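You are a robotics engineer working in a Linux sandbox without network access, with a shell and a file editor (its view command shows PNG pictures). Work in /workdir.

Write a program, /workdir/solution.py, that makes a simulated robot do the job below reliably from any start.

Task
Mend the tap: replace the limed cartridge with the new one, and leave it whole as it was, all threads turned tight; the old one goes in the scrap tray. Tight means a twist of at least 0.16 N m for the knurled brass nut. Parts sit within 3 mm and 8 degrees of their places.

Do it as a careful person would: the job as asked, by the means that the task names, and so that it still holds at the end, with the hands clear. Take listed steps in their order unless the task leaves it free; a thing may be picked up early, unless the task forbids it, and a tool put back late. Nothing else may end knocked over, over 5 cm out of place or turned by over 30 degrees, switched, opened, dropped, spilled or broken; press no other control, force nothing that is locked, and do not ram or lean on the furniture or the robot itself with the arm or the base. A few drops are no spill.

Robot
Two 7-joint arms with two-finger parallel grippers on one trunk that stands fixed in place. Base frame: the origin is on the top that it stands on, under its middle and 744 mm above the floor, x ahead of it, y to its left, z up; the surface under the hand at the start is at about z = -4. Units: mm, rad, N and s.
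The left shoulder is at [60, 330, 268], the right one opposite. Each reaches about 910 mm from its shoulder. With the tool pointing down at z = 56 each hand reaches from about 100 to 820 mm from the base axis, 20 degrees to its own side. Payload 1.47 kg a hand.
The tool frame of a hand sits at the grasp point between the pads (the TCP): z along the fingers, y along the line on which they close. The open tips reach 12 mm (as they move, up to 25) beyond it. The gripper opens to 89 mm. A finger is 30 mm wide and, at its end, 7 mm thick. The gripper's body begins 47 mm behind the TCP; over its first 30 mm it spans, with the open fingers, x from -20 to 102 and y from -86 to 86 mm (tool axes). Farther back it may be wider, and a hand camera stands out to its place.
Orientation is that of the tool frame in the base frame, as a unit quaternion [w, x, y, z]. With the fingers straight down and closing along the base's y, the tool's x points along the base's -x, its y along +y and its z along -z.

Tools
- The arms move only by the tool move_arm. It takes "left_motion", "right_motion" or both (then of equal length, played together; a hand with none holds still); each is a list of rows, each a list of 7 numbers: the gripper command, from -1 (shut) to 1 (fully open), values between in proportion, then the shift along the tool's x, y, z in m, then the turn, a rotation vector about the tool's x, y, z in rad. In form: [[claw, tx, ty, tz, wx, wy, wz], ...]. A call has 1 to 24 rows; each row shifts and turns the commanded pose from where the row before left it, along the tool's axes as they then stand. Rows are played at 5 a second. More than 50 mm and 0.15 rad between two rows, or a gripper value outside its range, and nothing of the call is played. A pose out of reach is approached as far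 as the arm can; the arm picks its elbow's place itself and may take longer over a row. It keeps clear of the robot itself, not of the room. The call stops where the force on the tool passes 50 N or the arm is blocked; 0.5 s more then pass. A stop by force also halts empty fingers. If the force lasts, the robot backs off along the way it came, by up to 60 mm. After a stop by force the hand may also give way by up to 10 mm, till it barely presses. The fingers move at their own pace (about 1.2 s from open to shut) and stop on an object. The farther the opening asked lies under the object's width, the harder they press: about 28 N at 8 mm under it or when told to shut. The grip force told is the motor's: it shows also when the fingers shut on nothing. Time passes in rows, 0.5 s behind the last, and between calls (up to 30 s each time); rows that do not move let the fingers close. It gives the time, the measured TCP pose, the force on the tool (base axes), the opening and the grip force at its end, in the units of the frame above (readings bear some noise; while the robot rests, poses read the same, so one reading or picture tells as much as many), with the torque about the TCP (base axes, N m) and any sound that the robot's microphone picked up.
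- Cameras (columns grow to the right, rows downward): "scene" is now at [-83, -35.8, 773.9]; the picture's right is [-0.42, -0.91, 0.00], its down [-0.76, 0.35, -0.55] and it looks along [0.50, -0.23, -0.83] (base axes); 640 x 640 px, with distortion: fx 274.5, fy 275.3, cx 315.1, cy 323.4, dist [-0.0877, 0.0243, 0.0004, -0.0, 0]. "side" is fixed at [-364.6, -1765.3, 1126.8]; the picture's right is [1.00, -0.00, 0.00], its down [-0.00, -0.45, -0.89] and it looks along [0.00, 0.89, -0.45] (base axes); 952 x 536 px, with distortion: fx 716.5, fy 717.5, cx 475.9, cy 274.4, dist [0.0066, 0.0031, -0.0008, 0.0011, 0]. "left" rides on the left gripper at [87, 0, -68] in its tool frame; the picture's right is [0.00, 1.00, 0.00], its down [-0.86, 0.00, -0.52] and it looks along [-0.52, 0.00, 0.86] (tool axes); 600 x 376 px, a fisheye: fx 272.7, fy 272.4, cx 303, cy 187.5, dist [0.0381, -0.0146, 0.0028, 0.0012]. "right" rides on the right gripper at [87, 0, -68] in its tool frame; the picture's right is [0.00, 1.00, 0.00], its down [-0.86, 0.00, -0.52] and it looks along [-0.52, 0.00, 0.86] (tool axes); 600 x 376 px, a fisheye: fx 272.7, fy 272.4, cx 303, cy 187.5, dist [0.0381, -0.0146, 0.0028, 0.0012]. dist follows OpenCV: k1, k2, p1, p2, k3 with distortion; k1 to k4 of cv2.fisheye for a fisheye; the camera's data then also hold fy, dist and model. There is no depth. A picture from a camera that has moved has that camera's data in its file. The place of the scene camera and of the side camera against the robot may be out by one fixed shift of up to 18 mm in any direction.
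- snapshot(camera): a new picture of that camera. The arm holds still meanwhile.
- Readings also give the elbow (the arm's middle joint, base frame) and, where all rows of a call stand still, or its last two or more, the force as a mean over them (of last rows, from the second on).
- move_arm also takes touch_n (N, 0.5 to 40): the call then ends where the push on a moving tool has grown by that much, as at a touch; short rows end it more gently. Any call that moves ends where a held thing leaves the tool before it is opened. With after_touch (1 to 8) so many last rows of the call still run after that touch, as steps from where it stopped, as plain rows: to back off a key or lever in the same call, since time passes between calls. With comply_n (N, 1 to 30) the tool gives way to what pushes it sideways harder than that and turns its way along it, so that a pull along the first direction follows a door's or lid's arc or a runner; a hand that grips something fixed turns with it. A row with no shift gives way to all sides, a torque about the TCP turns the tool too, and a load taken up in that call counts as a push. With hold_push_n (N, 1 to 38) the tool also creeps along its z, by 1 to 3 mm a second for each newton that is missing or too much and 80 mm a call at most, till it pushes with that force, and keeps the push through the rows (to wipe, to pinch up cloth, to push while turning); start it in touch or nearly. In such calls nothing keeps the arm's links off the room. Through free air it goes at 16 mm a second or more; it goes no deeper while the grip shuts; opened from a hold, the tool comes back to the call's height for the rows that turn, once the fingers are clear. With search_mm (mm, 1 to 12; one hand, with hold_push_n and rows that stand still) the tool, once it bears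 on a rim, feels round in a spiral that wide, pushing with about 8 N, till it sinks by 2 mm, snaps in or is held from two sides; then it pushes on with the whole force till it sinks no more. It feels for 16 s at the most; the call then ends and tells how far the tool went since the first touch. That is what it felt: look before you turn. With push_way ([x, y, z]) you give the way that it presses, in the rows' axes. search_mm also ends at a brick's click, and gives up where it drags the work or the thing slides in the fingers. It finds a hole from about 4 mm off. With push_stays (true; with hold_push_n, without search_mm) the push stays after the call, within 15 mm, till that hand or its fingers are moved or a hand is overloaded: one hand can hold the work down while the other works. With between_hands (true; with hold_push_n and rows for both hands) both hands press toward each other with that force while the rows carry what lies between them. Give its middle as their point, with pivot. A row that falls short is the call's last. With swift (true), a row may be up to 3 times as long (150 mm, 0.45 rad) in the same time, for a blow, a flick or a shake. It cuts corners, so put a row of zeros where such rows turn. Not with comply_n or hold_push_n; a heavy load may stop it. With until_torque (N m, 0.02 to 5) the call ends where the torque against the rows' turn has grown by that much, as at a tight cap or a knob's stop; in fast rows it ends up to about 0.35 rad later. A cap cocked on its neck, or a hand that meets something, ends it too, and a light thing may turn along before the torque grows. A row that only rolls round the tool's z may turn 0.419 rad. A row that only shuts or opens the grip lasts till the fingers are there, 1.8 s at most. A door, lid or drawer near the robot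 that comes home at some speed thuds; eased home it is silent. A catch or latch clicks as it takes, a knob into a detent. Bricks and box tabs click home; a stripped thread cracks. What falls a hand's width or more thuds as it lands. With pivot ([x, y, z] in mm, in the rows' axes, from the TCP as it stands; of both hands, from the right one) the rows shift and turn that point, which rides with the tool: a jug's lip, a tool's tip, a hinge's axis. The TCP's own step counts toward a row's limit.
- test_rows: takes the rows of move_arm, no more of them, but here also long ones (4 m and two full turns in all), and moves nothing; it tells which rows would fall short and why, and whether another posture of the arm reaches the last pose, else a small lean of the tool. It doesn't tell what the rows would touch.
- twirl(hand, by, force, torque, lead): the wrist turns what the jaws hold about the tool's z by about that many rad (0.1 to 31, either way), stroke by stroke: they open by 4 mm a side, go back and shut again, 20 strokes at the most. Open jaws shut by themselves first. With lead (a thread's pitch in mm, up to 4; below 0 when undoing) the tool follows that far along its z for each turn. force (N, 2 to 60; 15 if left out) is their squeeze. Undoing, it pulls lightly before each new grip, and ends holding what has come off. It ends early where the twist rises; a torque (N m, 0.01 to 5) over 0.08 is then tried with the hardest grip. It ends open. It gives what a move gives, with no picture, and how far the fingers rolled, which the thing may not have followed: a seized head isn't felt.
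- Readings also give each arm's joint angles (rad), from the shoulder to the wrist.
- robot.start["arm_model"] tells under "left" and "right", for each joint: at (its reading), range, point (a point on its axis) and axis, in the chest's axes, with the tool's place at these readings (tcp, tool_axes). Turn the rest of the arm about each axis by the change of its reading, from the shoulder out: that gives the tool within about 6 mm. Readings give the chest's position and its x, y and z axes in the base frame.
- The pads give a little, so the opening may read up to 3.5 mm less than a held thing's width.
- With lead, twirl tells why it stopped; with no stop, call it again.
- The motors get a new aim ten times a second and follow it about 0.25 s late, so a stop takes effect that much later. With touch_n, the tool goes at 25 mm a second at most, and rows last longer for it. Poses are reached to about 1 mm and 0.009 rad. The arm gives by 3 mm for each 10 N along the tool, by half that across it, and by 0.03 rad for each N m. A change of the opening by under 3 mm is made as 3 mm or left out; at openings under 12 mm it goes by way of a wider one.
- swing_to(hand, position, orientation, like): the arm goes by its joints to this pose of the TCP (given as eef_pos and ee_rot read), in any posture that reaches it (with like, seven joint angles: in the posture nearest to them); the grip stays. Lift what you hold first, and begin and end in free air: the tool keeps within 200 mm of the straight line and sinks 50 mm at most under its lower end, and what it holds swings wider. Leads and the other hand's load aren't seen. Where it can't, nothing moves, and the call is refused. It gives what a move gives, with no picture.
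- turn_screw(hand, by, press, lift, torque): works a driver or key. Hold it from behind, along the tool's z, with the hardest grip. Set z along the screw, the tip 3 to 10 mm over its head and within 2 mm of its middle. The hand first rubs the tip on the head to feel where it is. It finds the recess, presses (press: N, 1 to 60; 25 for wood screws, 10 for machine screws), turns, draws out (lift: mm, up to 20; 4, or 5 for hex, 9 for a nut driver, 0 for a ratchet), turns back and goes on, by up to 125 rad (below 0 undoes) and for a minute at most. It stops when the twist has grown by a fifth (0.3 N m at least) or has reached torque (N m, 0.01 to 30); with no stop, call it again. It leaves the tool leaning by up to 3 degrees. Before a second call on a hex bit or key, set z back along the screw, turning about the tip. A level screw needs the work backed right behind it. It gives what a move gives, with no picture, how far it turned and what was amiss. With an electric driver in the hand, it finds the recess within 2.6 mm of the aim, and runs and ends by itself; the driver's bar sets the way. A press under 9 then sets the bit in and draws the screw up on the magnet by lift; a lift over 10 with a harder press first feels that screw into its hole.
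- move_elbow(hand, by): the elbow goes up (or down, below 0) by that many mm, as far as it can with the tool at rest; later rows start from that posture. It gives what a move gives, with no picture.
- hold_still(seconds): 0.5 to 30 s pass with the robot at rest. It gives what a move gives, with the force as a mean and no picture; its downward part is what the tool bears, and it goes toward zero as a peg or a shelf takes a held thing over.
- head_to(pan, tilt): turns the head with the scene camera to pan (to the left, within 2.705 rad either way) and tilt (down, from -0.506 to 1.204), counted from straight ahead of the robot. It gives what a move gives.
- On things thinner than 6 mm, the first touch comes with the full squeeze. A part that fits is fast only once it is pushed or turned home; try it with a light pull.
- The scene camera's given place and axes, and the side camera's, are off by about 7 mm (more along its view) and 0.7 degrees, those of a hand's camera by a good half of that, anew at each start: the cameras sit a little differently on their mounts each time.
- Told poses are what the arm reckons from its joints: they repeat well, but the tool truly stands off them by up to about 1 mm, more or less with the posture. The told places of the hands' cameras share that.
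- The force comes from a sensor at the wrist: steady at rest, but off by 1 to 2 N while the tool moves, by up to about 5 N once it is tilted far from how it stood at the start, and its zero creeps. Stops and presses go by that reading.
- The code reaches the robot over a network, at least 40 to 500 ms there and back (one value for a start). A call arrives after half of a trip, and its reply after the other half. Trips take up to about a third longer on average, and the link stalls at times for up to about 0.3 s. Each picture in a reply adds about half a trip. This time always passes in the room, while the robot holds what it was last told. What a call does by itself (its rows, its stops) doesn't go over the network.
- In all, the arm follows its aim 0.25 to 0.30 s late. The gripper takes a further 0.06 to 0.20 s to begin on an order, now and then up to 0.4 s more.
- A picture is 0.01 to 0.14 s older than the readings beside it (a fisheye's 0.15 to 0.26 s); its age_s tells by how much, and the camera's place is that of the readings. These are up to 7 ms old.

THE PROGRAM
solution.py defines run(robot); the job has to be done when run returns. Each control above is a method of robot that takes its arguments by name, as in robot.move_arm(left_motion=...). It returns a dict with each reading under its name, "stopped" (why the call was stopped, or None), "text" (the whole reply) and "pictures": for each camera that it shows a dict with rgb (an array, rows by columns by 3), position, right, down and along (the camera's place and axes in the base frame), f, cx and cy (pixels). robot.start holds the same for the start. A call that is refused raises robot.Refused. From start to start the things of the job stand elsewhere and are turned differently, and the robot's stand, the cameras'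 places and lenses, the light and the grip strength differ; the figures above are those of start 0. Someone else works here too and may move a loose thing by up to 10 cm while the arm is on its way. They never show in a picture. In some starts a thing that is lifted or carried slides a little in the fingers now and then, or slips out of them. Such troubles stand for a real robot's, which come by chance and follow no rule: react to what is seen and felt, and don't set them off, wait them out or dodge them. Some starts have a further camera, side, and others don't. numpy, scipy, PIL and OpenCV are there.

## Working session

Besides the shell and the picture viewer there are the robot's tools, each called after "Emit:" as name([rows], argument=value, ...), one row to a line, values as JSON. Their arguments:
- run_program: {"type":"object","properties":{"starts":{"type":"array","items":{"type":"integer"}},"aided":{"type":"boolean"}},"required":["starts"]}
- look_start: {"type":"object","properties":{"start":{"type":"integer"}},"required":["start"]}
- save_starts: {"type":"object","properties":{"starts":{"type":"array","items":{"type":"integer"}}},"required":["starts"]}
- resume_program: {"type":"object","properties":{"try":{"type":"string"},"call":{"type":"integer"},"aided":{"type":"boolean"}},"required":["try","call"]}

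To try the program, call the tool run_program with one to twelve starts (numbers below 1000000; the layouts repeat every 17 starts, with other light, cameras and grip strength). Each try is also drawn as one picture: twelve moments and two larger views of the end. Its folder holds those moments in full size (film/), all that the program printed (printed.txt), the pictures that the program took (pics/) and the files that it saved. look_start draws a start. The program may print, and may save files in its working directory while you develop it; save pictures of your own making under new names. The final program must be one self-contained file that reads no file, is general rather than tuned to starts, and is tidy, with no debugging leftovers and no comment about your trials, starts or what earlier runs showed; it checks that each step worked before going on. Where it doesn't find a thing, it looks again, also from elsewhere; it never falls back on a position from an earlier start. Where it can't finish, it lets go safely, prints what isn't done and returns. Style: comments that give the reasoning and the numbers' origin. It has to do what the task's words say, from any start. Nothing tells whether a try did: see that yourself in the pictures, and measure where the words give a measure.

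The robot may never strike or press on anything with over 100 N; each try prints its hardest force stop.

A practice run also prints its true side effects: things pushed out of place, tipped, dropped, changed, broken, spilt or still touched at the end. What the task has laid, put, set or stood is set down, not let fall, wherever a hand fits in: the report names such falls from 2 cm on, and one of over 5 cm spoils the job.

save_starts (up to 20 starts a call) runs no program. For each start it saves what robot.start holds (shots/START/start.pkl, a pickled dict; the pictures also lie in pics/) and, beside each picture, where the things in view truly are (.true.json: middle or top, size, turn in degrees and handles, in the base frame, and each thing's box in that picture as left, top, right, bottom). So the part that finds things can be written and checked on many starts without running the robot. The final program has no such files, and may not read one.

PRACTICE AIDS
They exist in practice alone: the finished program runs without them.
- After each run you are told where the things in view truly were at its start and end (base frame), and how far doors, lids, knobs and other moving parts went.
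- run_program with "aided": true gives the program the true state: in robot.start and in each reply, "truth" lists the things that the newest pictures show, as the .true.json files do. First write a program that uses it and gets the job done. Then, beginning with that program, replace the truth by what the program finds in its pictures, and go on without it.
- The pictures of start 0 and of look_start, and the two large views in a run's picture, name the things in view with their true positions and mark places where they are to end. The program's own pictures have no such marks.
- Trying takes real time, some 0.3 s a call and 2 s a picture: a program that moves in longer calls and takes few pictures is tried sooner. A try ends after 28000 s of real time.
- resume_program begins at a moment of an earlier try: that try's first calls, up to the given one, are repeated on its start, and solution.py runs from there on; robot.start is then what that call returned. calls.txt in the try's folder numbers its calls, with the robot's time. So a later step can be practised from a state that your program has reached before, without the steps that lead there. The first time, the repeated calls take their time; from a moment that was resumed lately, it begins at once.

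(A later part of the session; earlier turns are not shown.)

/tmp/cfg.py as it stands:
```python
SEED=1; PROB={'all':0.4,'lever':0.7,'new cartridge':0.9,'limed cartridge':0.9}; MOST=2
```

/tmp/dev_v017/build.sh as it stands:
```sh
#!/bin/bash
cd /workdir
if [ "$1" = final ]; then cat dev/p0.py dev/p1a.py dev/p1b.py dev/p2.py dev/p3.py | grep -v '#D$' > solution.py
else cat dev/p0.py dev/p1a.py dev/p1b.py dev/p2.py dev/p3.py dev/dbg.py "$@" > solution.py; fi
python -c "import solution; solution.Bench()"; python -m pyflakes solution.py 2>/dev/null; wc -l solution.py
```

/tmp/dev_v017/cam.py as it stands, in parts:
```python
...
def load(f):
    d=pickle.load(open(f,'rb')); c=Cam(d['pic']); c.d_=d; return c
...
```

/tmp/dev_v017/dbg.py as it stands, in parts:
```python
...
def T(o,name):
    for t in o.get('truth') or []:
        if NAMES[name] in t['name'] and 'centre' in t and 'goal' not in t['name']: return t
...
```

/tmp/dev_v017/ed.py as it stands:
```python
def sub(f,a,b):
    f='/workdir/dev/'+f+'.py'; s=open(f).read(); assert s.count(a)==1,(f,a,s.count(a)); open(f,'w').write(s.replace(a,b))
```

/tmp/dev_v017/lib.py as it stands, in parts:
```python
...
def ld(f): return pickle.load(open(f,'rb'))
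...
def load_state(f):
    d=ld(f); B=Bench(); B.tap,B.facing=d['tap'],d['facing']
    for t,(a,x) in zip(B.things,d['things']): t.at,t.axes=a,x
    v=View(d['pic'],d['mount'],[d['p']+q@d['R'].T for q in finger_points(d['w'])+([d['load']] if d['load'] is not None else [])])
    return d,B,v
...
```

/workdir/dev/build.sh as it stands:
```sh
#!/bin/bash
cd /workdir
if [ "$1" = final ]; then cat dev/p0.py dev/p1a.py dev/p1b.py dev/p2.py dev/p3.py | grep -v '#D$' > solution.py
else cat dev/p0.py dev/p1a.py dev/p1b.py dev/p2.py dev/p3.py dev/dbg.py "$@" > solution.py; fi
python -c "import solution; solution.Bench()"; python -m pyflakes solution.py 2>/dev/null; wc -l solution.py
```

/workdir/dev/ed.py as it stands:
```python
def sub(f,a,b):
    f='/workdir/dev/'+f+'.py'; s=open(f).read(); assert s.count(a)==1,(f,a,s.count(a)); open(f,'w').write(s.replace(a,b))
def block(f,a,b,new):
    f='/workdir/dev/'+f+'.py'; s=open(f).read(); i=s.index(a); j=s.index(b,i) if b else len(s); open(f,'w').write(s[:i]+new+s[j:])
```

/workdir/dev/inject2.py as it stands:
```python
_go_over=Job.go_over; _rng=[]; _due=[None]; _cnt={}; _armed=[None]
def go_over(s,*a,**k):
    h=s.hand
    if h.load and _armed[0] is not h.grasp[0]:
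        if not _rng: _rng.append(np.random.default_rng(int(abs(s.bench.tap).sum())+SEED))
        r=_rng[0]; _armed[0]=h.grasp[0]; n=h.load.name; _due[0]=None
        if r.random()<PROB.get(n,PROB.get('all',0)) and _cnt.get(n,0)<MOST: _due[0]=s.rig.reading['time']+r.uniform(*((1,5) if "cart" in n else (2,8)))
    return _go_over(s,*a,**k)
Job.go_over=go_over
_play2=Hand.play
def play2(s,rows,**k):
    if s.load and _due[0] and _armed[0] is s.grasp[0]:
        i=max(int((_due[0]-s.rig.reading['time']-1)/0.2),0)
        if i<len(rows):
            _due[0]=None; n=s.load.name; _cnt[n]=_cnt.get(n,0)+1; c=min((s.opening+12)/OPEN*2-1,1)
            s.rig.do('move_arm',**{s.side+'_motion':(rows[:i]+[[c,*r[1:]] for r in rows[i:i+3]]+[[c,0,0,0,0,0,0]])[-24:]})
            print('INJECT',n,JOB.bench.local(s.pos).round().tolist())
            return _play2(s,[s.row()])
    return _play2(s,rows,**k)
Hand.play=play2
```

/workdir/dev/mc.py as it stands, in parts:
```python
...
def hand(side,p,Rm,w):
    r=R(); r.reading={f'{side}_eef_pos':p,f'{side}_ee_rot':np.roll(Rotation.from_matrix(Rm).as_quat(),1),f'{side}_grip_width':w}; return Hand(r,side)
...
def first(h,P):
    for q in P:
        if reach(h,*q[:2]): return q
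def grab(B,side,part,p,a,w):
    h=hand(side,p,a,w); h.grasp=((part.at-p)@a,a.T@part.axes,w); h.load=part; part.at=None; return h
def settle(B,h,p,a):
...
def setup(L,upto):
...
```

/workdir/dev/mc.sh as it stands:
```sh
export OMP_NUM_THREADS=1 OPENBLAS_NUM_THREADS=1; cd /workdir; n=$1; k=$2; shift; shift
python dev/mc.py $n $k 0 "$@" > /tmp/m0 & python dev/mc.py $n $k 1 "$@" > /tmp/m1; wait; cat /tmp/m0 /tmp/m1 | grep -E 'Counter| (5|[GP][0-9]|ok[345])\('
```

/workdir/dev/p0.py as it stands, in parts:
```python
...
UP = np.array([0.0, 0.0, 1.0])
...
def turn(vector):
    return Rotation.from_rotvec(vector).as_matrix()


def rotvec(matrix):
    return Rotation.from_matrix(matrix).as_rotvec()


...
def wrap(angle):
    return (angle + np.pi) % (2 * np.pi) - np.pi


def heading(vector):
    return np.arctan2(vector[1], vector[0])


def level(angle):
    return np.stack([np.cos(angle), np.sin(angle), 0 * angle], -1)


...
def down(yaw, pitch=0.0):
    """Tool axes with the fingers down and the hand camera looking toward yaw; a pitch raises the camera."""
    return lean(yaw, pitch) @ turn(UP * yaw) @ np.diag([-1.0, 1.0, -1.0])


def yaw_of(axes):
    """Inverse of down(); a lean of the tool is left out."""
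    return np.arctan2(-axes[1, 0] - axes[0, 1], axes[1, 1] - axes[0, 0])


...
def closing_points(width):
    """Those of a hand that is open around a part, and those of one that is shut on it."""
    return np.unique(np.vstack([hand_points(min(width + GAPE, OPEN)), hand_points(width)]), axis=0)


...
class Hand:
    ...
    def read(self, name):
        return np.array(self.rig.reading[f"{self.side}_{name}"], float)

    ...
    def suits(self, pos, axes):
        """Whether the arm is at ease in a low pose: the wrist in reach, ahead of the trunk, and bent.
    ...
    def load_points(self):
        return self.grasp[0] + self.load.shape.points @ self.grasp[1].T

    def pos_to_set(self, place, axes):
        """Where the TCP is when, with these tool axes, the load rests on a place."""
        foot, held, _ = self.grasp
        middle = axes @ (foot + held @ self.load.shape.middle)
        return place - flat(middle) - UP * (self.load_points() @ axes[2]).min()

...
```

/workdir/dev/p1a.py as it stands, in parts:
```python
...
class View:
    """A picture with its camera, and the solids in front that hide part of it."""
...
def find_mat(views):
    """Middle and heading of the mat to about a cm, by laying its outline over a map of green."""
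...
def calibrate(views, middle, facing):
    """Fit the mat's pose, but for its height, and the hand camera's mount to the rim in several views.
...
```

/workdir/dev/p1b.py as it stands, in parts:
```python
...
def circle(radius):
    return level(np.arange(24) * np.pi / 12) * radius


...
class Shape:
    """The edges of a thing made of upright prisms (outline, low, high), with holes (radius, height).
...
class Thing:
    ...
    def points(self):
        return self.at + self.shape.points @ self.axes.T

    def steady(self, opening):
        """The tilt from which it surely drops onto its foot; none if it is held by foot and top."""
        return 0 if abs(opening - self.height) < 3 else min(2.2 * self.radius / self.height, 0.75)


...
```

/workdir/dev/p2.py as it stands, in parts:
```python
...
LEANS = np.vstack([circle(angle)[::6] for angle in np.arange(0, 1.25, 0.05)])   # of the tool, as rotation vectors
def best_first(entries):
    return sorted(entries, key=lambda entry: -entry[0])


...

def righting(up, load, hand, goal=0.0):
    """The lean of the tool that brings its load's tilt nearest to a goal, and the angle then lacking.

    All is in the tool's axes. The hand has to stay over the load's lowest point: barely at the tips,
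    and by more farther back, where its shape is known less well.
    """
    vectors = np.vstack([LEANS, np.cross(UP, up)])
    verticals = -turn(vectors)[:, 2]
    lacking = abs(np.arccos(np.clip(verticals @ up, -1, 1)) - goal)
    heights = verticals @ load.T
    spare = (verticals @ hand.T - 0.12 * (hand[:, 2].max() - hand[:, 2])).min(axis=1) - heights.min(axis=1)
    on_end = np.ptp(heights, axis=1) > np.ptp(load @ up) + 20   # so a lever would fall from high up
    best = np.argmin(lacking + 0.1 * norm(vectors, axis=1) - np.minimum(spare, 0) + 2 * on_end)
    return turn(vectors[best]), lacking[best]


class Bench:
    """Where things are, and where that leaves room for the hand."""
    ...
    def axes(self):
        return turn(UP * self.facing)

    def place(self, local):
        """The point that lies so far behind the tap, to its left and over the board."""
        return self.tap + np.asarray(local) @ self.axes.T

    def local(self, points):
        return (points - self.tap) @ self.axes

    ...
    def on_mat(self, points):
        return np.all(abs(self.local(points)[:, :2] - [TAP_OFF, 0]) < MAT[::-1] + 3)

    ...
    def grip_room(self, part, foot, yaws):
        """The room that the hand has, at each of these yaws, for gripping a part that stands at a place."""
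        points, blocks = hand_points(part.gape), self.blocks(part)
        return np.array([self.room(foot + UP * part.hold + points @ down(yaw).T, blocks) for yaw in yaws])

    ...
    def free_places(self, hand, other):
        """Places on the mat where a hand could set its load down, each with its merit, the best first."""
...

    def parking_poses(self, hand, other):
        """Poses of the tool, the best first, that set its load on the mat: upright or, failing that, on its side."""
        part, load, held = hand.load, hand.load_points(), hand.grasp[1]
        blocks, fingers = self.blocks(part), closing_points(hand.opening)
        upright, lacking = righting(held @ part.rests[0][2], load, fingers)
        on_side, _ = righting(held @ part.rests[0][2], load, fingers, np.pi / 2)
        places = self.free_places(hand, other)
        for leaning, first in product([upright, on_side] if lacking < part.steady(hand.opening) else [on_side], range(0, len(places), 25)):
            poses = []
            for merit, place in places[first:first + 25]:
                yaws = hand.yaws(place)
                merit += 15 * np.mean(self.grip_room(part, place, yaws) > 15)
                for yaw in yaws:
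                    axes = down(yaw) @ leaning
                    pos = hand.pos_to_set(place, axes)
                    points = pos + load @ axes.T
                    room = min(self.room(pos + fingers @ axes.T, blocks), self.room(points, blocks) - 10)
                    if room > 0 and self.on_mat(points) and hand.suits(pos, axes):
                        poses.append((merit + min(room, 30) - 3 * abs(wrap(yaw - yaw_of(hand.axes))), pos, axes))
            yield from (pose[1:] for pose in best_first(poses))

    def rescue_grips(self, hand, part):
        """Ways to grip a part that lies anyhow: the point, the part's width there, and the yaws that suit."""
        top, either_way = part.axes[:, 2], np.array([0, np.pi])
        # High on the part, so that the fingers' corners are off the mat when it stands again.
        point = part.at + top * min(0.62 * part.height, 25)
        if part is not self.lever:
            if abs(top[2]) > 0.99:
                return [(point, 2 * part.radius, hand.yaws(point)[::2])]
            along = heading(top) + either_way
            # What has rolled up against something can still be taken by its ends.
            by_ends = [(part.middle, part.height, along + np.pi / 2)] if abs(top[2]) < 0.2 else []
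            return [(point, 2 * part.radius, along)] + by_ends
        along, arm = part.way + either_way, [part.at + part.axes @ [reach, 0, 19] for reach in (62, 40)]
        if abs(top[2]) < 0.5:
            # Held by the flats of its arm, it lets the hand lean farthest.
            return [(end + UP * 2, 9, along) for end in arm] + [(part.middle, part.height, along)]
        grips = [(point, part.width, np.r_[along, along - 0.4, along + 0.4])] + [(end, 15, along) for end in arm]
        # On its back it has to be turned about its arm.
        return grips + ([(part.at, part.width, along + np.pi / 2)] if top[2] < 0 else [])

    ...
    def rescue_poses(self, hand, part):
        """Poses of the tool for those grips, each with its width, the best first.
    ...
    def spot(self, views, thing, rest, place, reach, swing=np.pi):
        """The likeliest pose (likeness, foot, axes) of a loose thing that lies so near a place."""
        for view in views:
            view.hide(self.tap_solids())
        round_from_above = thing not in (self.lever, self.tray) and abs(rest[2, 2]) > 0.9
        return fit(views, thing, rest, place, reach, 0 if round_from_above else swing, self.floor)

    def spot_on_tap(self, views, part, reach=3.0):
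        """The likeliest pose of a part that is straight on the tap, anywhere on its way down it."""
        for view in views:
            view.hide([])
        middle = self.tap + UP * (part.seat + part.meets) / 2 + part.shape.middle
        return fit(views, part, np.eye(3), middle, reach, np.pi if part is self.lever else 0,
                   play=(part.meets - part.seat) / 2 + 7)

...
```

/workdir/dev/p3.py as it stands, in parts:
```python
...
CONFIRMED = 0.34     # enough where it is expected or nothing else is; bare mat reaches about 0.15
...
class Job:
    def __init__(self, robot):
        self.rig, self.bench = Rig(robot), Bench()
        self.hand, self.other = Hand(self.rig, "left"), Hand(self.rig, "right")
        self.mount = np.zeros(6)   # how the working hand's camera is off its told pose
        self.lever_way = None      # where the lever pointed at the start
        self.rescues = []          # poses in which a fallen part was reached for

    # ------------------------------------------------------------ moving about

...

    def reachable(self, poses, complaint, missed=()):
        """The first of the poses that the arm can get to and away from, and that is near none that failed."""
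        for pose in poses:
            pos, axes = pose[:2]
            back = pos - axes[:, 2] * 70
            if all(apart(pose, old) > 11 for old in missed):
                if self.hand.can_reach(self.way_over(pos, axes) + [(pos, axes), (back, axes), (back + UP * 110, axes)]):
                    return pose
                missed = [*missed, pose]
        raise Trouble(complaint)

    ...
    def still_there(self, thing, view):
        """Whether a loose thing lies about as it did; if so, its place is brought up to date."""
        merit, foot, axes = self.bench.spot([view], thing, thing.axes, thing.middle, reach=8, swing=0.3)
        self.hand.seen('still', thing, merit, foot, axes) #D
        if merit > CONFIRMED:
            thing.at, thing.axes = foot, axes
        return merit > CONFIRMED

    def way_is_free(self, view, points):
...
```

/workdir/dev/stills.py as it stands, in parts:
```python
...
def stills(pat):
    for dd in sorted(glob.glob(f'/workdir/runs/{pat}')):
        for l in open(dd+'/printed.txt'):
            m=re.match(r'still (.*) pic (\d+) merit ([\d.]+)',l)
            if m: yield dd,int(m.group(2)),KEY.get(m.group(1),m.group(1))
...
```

View /tmp/a.png

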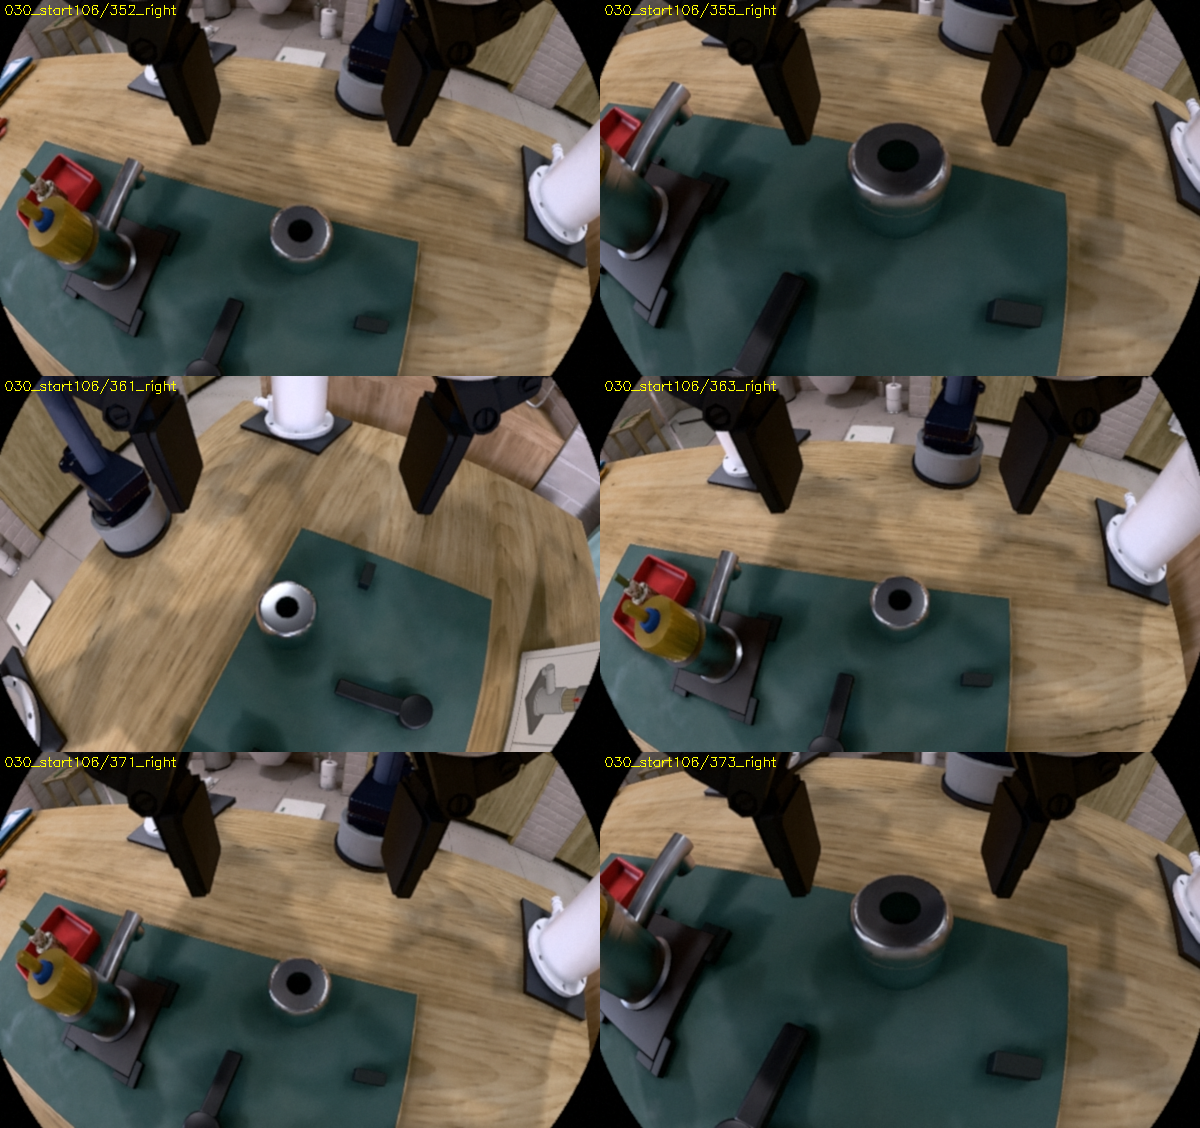

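```bash
cd /workdir && cat dev/stills.py; grep -h "^still" runs/02[168]_start*/printed.txt | awk '{n=$2; for(i=1;i<=NF;i++) if($i=="merit") print n, $(i+1)}' | sort | awk '{a[$1]=a[$1]" "$2} END{for(k in a) print k, a[k]}'
```

```text
exec(open('/workdir/dev/lib.py').read())
KEY={'scrap tray':'tray','limed cartridge':'limed','new cartridge':'new'}
def stills(pat):
    for dd in sorted(glob.glob(f'/workdir/runs/{pat}')):
        for l in open(dd+'/printed.txt'):
            m=re.match(r'still (.*) pic (\d+) merit ([\d.]+)',l)
            if m: yield dd,int(m.group(2)),KEY.get(m.group(1),m.group(1))
def matcol(B,v):
    px=v.project(B.place(np.array(list(product(range(-100,121,10),range(-280,281,10),[0]))))); return np.median(v.sample(px)[v.shows(px)],0)
scrap  0.18 0.72 0.74 0.74 0.74 0.75 0.75 0.75 0.75 0.76 0.76 0.76 0.76 0.76 0.76 0.77 0.77 0.77 0.77 0.78 0.78 0.78 0.78 0.79 0.79 0.79 0.79 0.79 0.80 0.80 0.80 0.80 0.80 0.80 0.80 0.81 0.81 0.81 0.81 0.82 0.83 0.83 0.84
nut  0.09 0.39 0.45 0.47 0.49 0.50 0.52 0.56 0.57 0.57 0.58 0.58 0.60 0.61 0.61 0.61 0.62 0.62 0.63 0.64 0.64 0.65 0.65 0.68 0.69 0.71 0.72 0.73 0.73 0.73 0.74 0.74 0.74 0.76 0.76 0.77 0.77 0.77 0.77 0.77 0.78 0.78 0.78 0.79 0.79 0.79 0.79 0.83 0.84 0.84
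new  0.49 0.50 0.50 0.51 0.52 0.54 0.55 0.55 0.56 0.56 0.56 0.57 0.57 0.58 0.59 0.59 0.59 0.60 0.60 0.61 0.61 0.62 0.63 0.64 0.64 0.64 0.65 0.66 0.66 0.66 0.66 0.66 0.67 0.68 0.68 0.68 0.68 0.69 0.70 0.70 0.71 0.71 0.71 0.71 0.72 0.72 0.73 0.73 0.73 0.73 0.73 0.73 0.74 0.74 0.74 0.74 0.75 0.75 0.75 0.76 0.76 0.76 0.76 0.77 0.77 0.79 0.79 0.79 0.79 0.79 0.80
ring  0.54 0.59 0.60 0.61 0.61 0.62 0.63 0.63 0.63 0.63 0.64 0.66 0.66 0.66 0.67 0.67 0.69 0.70 0.70 0.70 0.71 0.71 0.72 0.72 0.74 0.76 0.78 0.79 0.79 0.79 0.80 0.81 0.81 0.82 0.82 0.82 0.82 0.82 0.83 0.84 0.84 0.85 0.86 0.86 0.86 0.87
lever  0.54 0.57 0.57 0.57 0.61 0.61 0.62 0.62 0.63 0.63 0.65 0.65 0.65 0.65 0.65 0.65 0.66 0.66 0.67 0.68 0.68 0.68 0.69 0.70 0.70 0.70 0.70 0.71 0.71 0.71 0.73 0.73 0.73 0.73 0.73 0.74 0.74 0.74 0.74 0.75 0.75 0.75
limed  0.00 0.18 0.32 0.36 0.56 0.59 0.62 0.63 0.64 0.64 0.67 0.67 0.67 0.68 0.68 0.69 0.69 0.70 0.71 0.72 0.73 0.74 0.74 0.75 0.75 0.75 0.76 0.82 0.92
cover  0.08 0.37 0.48 0.50 0.51 0.53 0.53 0.54 0.54 0.55 0.56 0.56 0.58 0.58 0.59 0.59 0.60 0.60 0.61 0.61 0.62 0.62 0.62 0.63 0.63 0.64 0.67 0.67 0.68 0.68 0.69 0.69 0.70 0.70 0.70 0.70 0.71 0.71 0.71 0.72 0.72 0.72 0.73 0.73 0.74 0.76
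```

```bash
cd /workdir && cat >> dev/lib.py <<'E'
def pic(f):
    j=json.load(open(f[:-4]+'.json')); j['rgb']=cv2.imread(f)[:,:,::-1]; return j
def unaided(dd,z):
    fs=[f for f in sorted(glob.glob(f'/workdir/runs/{dd}/pics/*.png')) if not f.split('/')[-1].startswith('000')]
    B=Bench(); _,B.tap,B.facing=find_mat([View(pic(fs[0]))]); B.tap[2]=z
    B.bare=[View(pic(f)) for f in fs[1:6]]
    B.tap,fa,mo,_=calibrate(B.bare,B.tap,B.facing); m,at,ax=B.spot_on_tap(B.bare,B.lever,15); B.tap[:2]=at[:2]; B.facing=fa if np.cos(heading(ax[:,0])-fa)<0 else fa+np.pi
    return B,{int(f.split('/')[-1][:3]):View(pic(f),mo) for f in fs[1:]}
E
cat > /tmp/cv.py <<'E'
exec(open('/workdir/dev/stills.py').read())
cases=[]
for dd,n,k in stills('02[1678]_*'):
    if k=='cover':
        d,B,v=load_state(f'{dd}/{n:03d}.pkl'); t=T(d,'cover')
        if t and t['tilt']<5: cases.append((B,v,np.array(t['centre'],float)))
B,V=unaided('030_start106',4.5)
for n in (352,355,371,373,389,391): cases.append((B,V[n],np.array([261,6,26.])))
pickle.dump(0,open('/tmp/x','wb'))
def ev(name,shape):
    R=[]
    for B,v,c in cases:
        B.cover.shape=shape
        m,f,a=B.spot([v],B.cover,np.eye(3),c,8,0.3)
        fp=max(B.spot([v],B.cover,np.eye(3),c+level(x)*30,8,0.3)[0] for x in (0.,2.,4.))
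        R.append((m,norm((f-c)[:2]),fp))
    R=np.array(R); print(name,'merit',np.sort(R[:-6,0])[:5],np.median(R[:,0]).round(2),'106:',R[-6:,0],R[-6:,1],'err',np.percentile(R[:,1],[50,90,100]),'fp',np.percentile(R[:,2],[50,100]),flush=True)
ev('old',Shape([(circle(25.5), 0, 43)], [(10, 44), (24, 0)]))
ev('new',Shape([(circle(26.5), 0, 42)], [(10, 44), (24, 0)]))
ev('two',Shape([(circle(27.5), 0, 37),(circle(23), 37, 44)], [(10, 44), (24, 0)]))
ev('two2',Shape([(circle(27), 0, 39),(circle(23), 39, 44)], [(10, 44), (24, 0)]))
ev('26/40',Shape([(circle(26.5), 0, 40)], [(10, 44), (24, 0)]))
ev('27/38',Shape([(circle(27.3), 0, 38)], [(10, 44), (24, 0)]))
E
OMP_NUM_THREADS=1 python /tmp/cv.py
```

```text
old merit [0.34 0.37 0.48 0.5  0.51] 0.63 106: [0.65 0.34 0.66 0.35 0.66 0.35] [1.07 0.45 0.75 0.43 0.86 0.22] err [1.08 2.11 2.49] fp [0.23 0.72]
new merit [0.35 0.36 0.48 0.51 0.52] 0.62 106: [0.63 0.31 0.62 0.31 0.63 0.32] [0.96 0.16 0.65 0.16 0.93 0.02] err [0.93 1.85 2.62] fp [0.23 0.72]
two merit [0.28 0.31 0.41 0.43 0.43] 0.53 106: [0.48 0.31 0.46 0.31 0.48 0.32] [2.02 4.03 0.78 3.61 0.18 3.77] err [ 2.16  3.64 13.53] fp [0.52 0.72]
two2 merit [0.29 0.34 0.44 0.45 0.46] 0.55 106: [0.5  0.33 0.49 0.34 0.5  0.34] [1.67 2.49 1.13 2.35 1.53 2.52] err [ 1.97  2.92 12.99] fp [0.54 0.72]
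26/40 merit [0.32 0.33 0.47 0.51 0.52] 0.63 106: [0.64 0.31 0.64 0.31 0.65 0.32] [0.89 1.69 0.56 1.86 0.56 1.86] err [1.05 1.83 2.31] fp [0.23 0.77]
27/38 merit [0.33 0.33 0.43 0.51 0.52] 0.61 106: [0.61 0.28 0.61 0.28 0.62 0.29] [0.93 2.64 0.17 2.83 0.31 2.81] err [1.12 2.05 2.83] fp [0.22 0.73]
```

```bash
cd /workdir && python - <<'E'
exec(open('dev/ed.py').read())
sub('p3','''        if merit > CONFIRMED:
            thing.at, thing.axes = foot, axes
        return merit > CONFIRMED
''','''        # Chrome that mirrors the mat is faint in a single view, so less is asked after each miss.
        if merit < CONFIRMED * 0.8 ** self.missed.count(thing):
            self.missed.append(thing)
            return False
        thing.at, thing.axes = foot, axes
        return True
''')
sub('p3','''        self.rescues = []          # poses in which a fallen part was reached for
''','''        self.rescues = []          # poses in which a fallen part was reached for
        self.missed = []           # things that a look did not show at their places
''')
sub('p3','complaint, missed=()','complaint, failed=()')
sub('p3','for old in missed','for old in failed')
sub('p3','missed = [*missed, pose]','failed = [*failed, pose]')
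E
cat > /tmp/d.py <<'E'
import sys; sys.argv=['x']; __name__='m'
exec(open('/workdir/dev/mc.py').read())
L=[L for L in ld('/tmp/lay.pkl') if L[0]==1][0]
B,side,o=setup(L,1); part=B.cover
for rest in (1,2):
  for yaw in (0,1,2,4):
    mid=B.place([-50,180,0]); part.axes=turn(UP*yaw)@part.rests[rest]; part.at=mid-part.axes@part.shape.middle; part.at[2]+=B.tap[2]-part.points[:,2].min()
    h=hand(side,part.at,down(0),88); q=first(h,B.rescue_poses(h,part)); h=grab(B,side,part,*q)
    up=h.grasp[1]@part.rests[0][2]; f=closing_points(h.opening)
    a,l=righting(up,h.load_points(),f); b,l2=righting(up,h.load_points(),f,np.pi/2)
    print(rest,yaw,q[2],np.arccos(-q[1][2,2]).round(2),rotvec(a),round(l,2),rotvec(b),round(l2,2),len(B.free_places(h,o)),len(list(B.parking_poses(h,o))))
print([B.local(p)[:2].round().tolist() for m,p in B.free_places(h,o)])
E
OMP_NUM_THREADS=1 python /tmp/d.py
```

```text
1 0 56 0.3 [0.   1.15 0.  ] 0.42 [0. 0. 0.] 0.0 11 213
1 1 56 0.4 [0.  1.1 0. ] 0.07 [-0.  -0.4  0. ] 0.0 11 163
1 2 56 0.36 [0.  1.1 0. ] 0.29 [-0.  -0.2  0. ] 0.01 11 186
1 4 56 0.3 [0.   1.15 0.  ] 0.42 [0. 0. 0.] 0.0 11 213
2 0 56 0.4 [0.  1.1 0. ] 1.64 [0.  1.1 0. ] 0.07 11 0
2 1 56 0.4 [0.  1.1 0. ] 1.64 [0.  1.1 0. ] 0.07 11 0
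2 2 56 0.4 [0.  1.1 0. ] 1.64 [0.  1.1 0. ] 0.07 11 0
2 4 56 0.4 [0.  1.1 0. ] 1.64 [0.  1.1 0. ] 0.07 11 0
[[60.0, 240.0], [60.0, 220.0], [40.0, 220.0], [80.0, 220.0], [80.0, 240.0], [-80.0, 200.0], [40.0, 240.0], [80.0, 200.0], [-60.0, 200.0], [-80.0, 180.0], [-80.0, 220.0]]
```

```bash
cd /workdir && python - <<'E'
exec(open('dev/ed.py').read())
sub('p2','''def righting(up, load, hand, goal=0.0):
    """The lean of the tool that brings its load's tilt nearest to a goal, and the angle then lacking.
''','''def righting(up, load, hand, goal=0.0, most=1.25):
    """The lean of the tool that brings its load's tilt nearest to a goal, and the angle then lacking.
''')
sub('p2','''    vectors = np.vstack([LEANS, np.cross(UP, up)])
''','''    vectors = np.vstack([LEANS, np.cross(UP, up)])
    vectors = vectors[norm(vectors, axis=1) < most + 0.01]
''')
block('p2','''        part, load, held = hand.load, hand.load_points(), hand.grasp[1]''','''            poses = []
            for merit, place in places''','''        part, load = hand.load, hand.load_points()
        blocks, fingers = self.blocks(part), closing_points(hand.opening)
        places, leanings = self.free_places(hand, other), []
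        for goal, most in product((0, np.pi / 2), (1.25, 0.7, 0.35)):
            leaning, lacking = righting(hand.grasp[1] @ part.rests[0][2], load, fingers, goal, most)
            if goal or lacking < part.steady(hand.opening):
                leanings.append(leaning)
        for leaning, first in product(leanings, range(0, len(places), 25)):
''')
E
for p in cover nut; do echo $p; bash dev/mc.sh $p 6; done
```

```text
cover
Counter({'ok2': 40, 'ok1': 20})
1 r 42,140 | 5(2,10s) 5(12,12s) 5(7,11s) 5(8,11s) ok4(1,4s) 5(-1,10s)
9 l 42,140 | ok2(11,4s) ok2(8,3s) ok2(6,3s) ok1(0,1s) ok3(6,6s) ok1(16,1s)
11 r 22,139 | ok1(1,1s) 5(8,12s) ok2(1,2s) 5(8,12s) 5(9,12s) ok2(1,2s)
Counter({'ok2': 26, 'ok1': 24, '5': 8, 'ok4': 1, 'ok3': 1})
nut
4 r 22,139 60,-240 | ok2(-1,3s) 5(11,18s) 5(7,17s) 5(10,16s) ok2(-5,3s) ok2(1,3s)
10 r 2,139 60,220 | ok1(1,1s) ok1(1,1s) 5(-4,9s) 5(6,9s) 5(6,9s) ok2(4,2s)
Counter({'ok2': 35, 'ok1': 19, '5': 6})
5 r 61,117 60,-240 | 5(3,8s) ok1(2,2s) ok1(2,2s) 5(-1,7s) 5(3,7s) ok2(1,2s)
9 l 42,140 60,-240 | ok2(7,3s) ok2(11,2s) ok1(1,1s) ok3(6,5s) ok1(6,1s) ok1(17,1s)
11 r 22,139 59,219 | ok1(4,1s) ok2(3,3s) ok4(0,4s) ok2(-1,3s) ok2(1,3s) ok2(3,3s)
Counter({'ok2': 30, 'ok1': 25, '5': 3, 'ok3': 1, 'ok4': 1})
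```

```bash
cd /workdir && cat > /tmp/d.py <<'E'
import sys; A=sys.argv[1:]; sys.argv=['x']; __name__='m'
exec(open('/workdir/dev/mc.py').read())
L=[L for L in ld('/tmp/lay.pkl') if L[0]==int(A[0])][0]
B,side,o=setup(L,min(4,['lever','cover','nut','ring','limed','new'].index(A[1]))); part=getattr(B,A[1])
print('tap',B.tap,'facing',B.facing)
for rest in (2,):
    mid=B.place([-50,180,0]); part.axes=part.rests[rest]; part.at=mid-part.axes@part.shape.middle; part.at[2]+=B.tap[2]-part.points[:,2].min()
    for i in range(4):
        h=hand(side,part.at,down(0),88); q=first(h,B.rescue_poses(h,part)); at=B.local(part.middle).round(); h=grab(B,side,part,*q)
        up=h.grasp[1]@part.rests[0][2]; f=closing_points(h.opening)
        r=[righting(up,h.load_points(),f,g,m) for g in (0,np.pi/2) for m in (1.25,.7,.35)]
        p=first(h,B.parking_poses(h,o)); t=(p[1]@h.grasp[1])[2,2]; settle(B,h,*p)
        print(at,q[2],'grip lean',rotvec(down(yaw_of(q[1])).T@q[1]),[(rotvec(a)[:2].round(2).tolist(),round(float(l),2)) for a,l in r],'park lean',rotvec(down(yaw_of(p[1])).T@p[1]),np.arccos(t).round(2),part.axes[2,2].round(2))
E
export OMP_NUM_THREADS=1; python /tmp/d.py 1 cover; python /tmp/d.py 4 nut;  python /tmp/d.py 5 nut
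```

```text
tap [ 249. -154.    9.] facing 0.17453292519943295
[-50. 180.  22.] 56 grip lean [ 0.  -0.4  0. ] [([0.0, 1.1], 1.64), ([0.0, 0.15], 2.59), ([0.0, 0.15], 2.59), ([0.0, 1.1], 0.07), ([0.0, 0.15], 1.02), ([0.0, 0.15], 1.02)] park lean [ 0.    0.15 -0.  ] 2.59 -1.0
[ 60. 240.  22.] 56 grip lean [ 0.  -0.4 -0. ] [([0.0, 1.1], 1.64), ([0.0, 0.15], 2.59), ([0.0, 0.15], 2.59), ([0.0, 1.1], 0.07), ([0.0, 0.15], 1.02), ([0.0, 0.15], 1.02)] park lean [0.   0.15 0.  ] 2.59 -1.0
[ 60. 240.  22.] 56 grip lean [ 0.  -0.4  0. ] [([0.0, 1.1], 1.64), ([0.45, 0.0], 2.55), ([0.0, 0.15], 2.59), ([0.0, 1.1], 0.07), ([0.45, 0.0], 0.98), ([0.0, 0.15], 1.02)] park lean [ 0.45 -0.   -0.  ] 2.55 -1.0
[ 60. 240.  22.] 56 grip lean [ 0.  -0.4  0. ] [([0.0, 1.1], 1.64), ([0.0, 0.15], 2.59), ([0.0, 0.15], 2.59), ([0.0, 1.1], 0.07), ([0.0, 0.15], 1.02), ([0.0, 0.15], 1.02)] park lean [0.   0.15 0.  ] 2.59 -1.0
tap [296. -18.   8.] facing 0.17453292519943295
[-50. 180.  18.] 47.0 grip lean [ 0.  -0.2  0. ] [([0.0, 1.1], 1.84), ([0.0, 0.45], 2.49), ([0.0, 0.35], 2.59), ([0.0, 1.1], 0.27), ([0.0, 0.45], 0.92), ([0.0, 0.35], 1.02)] park lean [0.   0.45 0.  ] 2.49 -1.0
[ 60. 220.  18.] 47.0 grip lean [ 0.  -0.2  0. ] [([0.0, 1.1], 1.84), ([0.0, 0.45], 2.49), ([0.0, 0.35], 2.59), ([0.0, 1.1], 0.27), ([0.0, 0.45], 0.92), ([0.0, 0.35], 1.02)] park lean [0.   0.45 0.  ] 2.49 -1.0
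[  80. -160.   18.] 47.0 grip lean [ 0.  -0.2 -0. ] [([0.0, 1.1], 1.84), ([0.0, 0.45], 2.49), ([0.0, 0.35], 2.59), ([0.0, 1.1], 0.27), ([0.0, 0.45], 0.92), ([0.0, 0.35], 1.02)] park lean [0.   0.45 0.  ] 2.49 -1.0
[100. 140.  18.] 47.0 grip lean [ 0.  -0.2  0. ] [([0.0, 1.1], 1.84), ([0.0, 0.45], 2.49), ([0.0, 0.35], 2.59), ([0.0, 1.1], 0.27), ([0.0, 0.45], 0.92), ([0.0, 0.35], 1.02)] park lean [ 0.    0.45 -0.  ] 2.49 -1.0
tap [249.  -1.  10.] facing 0.5585053606381855
[-50. 180.  18.] 47.0 grip lean [ 0.  -0.2  0. ] [([0.0, 1.1], 1.84), ([0.0, 0.45], 2.49), ([0.0, 0.35], 2.59), ([0.0, 1.1], 0.27), ([0.0, 0.45], 0.92), ([0.0, 0.35], 1.02)] park lean [ 0.   1.1 -0. ] 1.84 -0.0
[-80. 200.  22.] 47.0 grip lean [-0.   0.4 -0. ] [([0.0, 0.8], 1.17), ([0.0, 0.7], 1.27), ([0.0, 0.35], 1.62), ([0.0, 0.4], 0.0), ([0.0, 0.4], 0.0), ([0.0, 0.35], 0.05)] park lean [ 0.   0.4 -0. ] 1.57 -0.0
[-40. 140.  22.] 47.0 grip lean [ 0.  -0.2  0. ] [([-0.0, -0.6], 1.17), ([-0.0, -0.6], 1.17), ([-0.0, -0.35], 1.42), ([-0.0, -0.2], 0.0), ([-0.0, -0.2], 0.0), ([-0.0, -0.2], 0.0)] park lean [-0.  -0.2  0. ] 1.57 -0.0
[-40. 140.  22.] 47.0 grip lean [ 0.  -0.2  0. ] [([-0.0, -0.6], 1.17), ([-0.0, -0.6], 1.17), ([-0.0, -0.35], 1.42), ([-0.0, -0.2], 0.0), ([-0.0, -0.2], 0.0), ([-0.0, -0.2], 0.0)] park lean [-0.  -0.2  0. ] 1.57 -0.0
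```

```bash
cd /workdir && python - <<'E'
exec(open('dev/ed.py').read())
sub('p2','np.ptp(load @ up) + 20 ','np.ptp(load @ up) + 28 ')
block('p2','''    def parking_poses(''','''    def rescue_grips(''','''    def parking_poses(self, hand, other):
        """Poses of the tool that set its load on the mat, the best first: upright, or else on its side."""
        part, load = hand.load, hand.load_points()
        up, fingers = hand.grasp[1] @ part.rests[0][2], closing_points(hand.opening)
        blocks, places = self.blocks(part), self.free_places(hand, other)

        def rated(merit, place, leaning, on_side):
            yaws = hand.yaws(place)
            merit += 15 * np.mean(self.grip_room(part, place, yaws) > 15)
            for yaw in yaws:
                axes = down(yaw) @ leaning
                pos = hand.pos_to_set(place, axes)
                points = pos + load @ axes.T
                room = min(self.room(pos + fingers @ axes.T, blocks), self.room(points, blocks) - 10)
                if room > 0 and self.on_mat(points) and hand.suits(pos, axes):
                    # The next grip stands it up if the hand camera can be raised over its top end.
                    then = down(heading(-axes @ up), 0.4)
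                    ready = on_side and hand.suits(pos, then) and self.room(pos + fingers @ then.T, blocks) > 0
                    turning = abs(wrap(yaw - yaw_of(hand.axes)))
                    yield merit + min(room, 30) + 20 * ready - 3 * turning, pos, axes

        for goal, most in product((0, np.pi / 2), (1.25, 0.7, 0.35)):
            leaning, lacking = righting(up, load, fingers, goal, most)
            if goal or lacking < part.steady(hand.opening):
                for first in range(0, len(places), 25):
                    poses = [pose for entry in places[first:first + 25] for pose in rated(*entry, leaning, goal > 0)]
                    yield from (pose[1:] for pose in best_first(poses))

''')
E
for p in cover nut; do echo $p; bash dev/mc.sh $p 6; done
```

```text
cover
Counter({'ok2': 41, 'ok1': 19})
1 r 42,140 | ok3(1,5s) ok2(12,3s) ok2(8,3s) ok2(8,3s) ok2(1,2s) ok2(-1,3s)
5 r 61,117 | ok2(8,4s) ok1(14,1s) ok1(11,1s) ok2(4,3s) ok2(8,3s) ok3(6,4s)
Counter({'ok2': 36, 'ok1': 22, 'ok3': 2})
nut
4 r 22,139 60,-240 | ok2(-1,2s) ok3(1,6s) ok3(1,6s) ok2(2,4s) ok2(-5,3s) ok2(1,3s)
Counter({'ok2': 40, 'ok1': 18, 'ok3': 2})
5 r 61,117 60,-240 | ok5(2,7s) ok1(2,1s) ok1(2,1s) ok5(-1,6s) ok5(2,7s) ok2(1,2s)
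Counter({'ok2': 32, 'ok1': 25, 'ok5': 3})
```

```bash
cd /workdir && for p in lever new; do echo $p; bash dev/mc.sh $p 6; done
```

```text
lever
2 r  | ok1(4,1s) ok1(3,1s) ok2(9,3s) ok3(5,4s) ok3(9,4s) ok1(27,1s)
4 r  | ok3(14,5s) ok2(-15,3s) ok1(23,1s) ok3(14,5s) ok3(9,5s) ok1(35,1s)
10 r  | ok2(2,3s) ok1(10,1s) ok3(5,6s) ok1(10,1s) ok1(22,1s) ok2(11,4s)
Counter({'ok1': 33, 'ok2': 21, 'ok3': 6})
5 r  | ok1(33,1s) ok1(26,1s) ok1(2,1s) ok1(12,1s) ok3(23,4s) ok1(12,1s)
16 r  | ok2(1,3s) ok1(26,1s) ok1(5,1s) ok3(1,5s) ok1(30,1s) ok1(21,1s)
Counter({'ok1': 34, 'ok2': 24, 'ok3': 2})
new
8 r 22,139 59,220 60,-240 -80,200 | ok2(5,3s) ok2(8,3s) ok1(3,1s) ok2(10,3s) ok3(6,4s) ok3(6,5s)
10 r 2,139 60,220 80,120 -40,100 | ok3(1,3s) ok1(-14,1s) ok2(1,2s) ok2(1,2s) ok1(2,1s) ok1(1,1s)
20 r 22,139 60,220 60,-240 -79,200 | ok1(5,1s) ok3(8,4s) ok1(-1,1s) ok2(5,3s) ok1(6,1s) ok1(6,1s)
Counter({'ok1': 34, 'ok2': 22, 'ok3': 4})
1 r 42,140 60,240 -39,200 100,120 | ok2(2,2s) ok1(-0,1s) ok1(1,1s) ok2(5,2s) ok2(-5,2s) ok3(2,3s)
16 r 2,139 60,220 80,120 80,-120 | ok3(5,4s) ok2(6,3s) ok1(4,1s) ok1(4,1s) ok1(-12,1s) ok1(5,1s)
Counter({'ok1': 33, 'ok2': 25, 'ok3': 2})
```

```bash
cd /workdir && echo "SEED=2; PROB={'all':0.35,'lever':0.5,'new cartridge':0.7,'limed cartridge':0.7}; MOST=1" > /tmp/cfg.py; dev/build.sh /tmp/cfg.py dev/inject2.py
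```

```text
1580 solution.py
```

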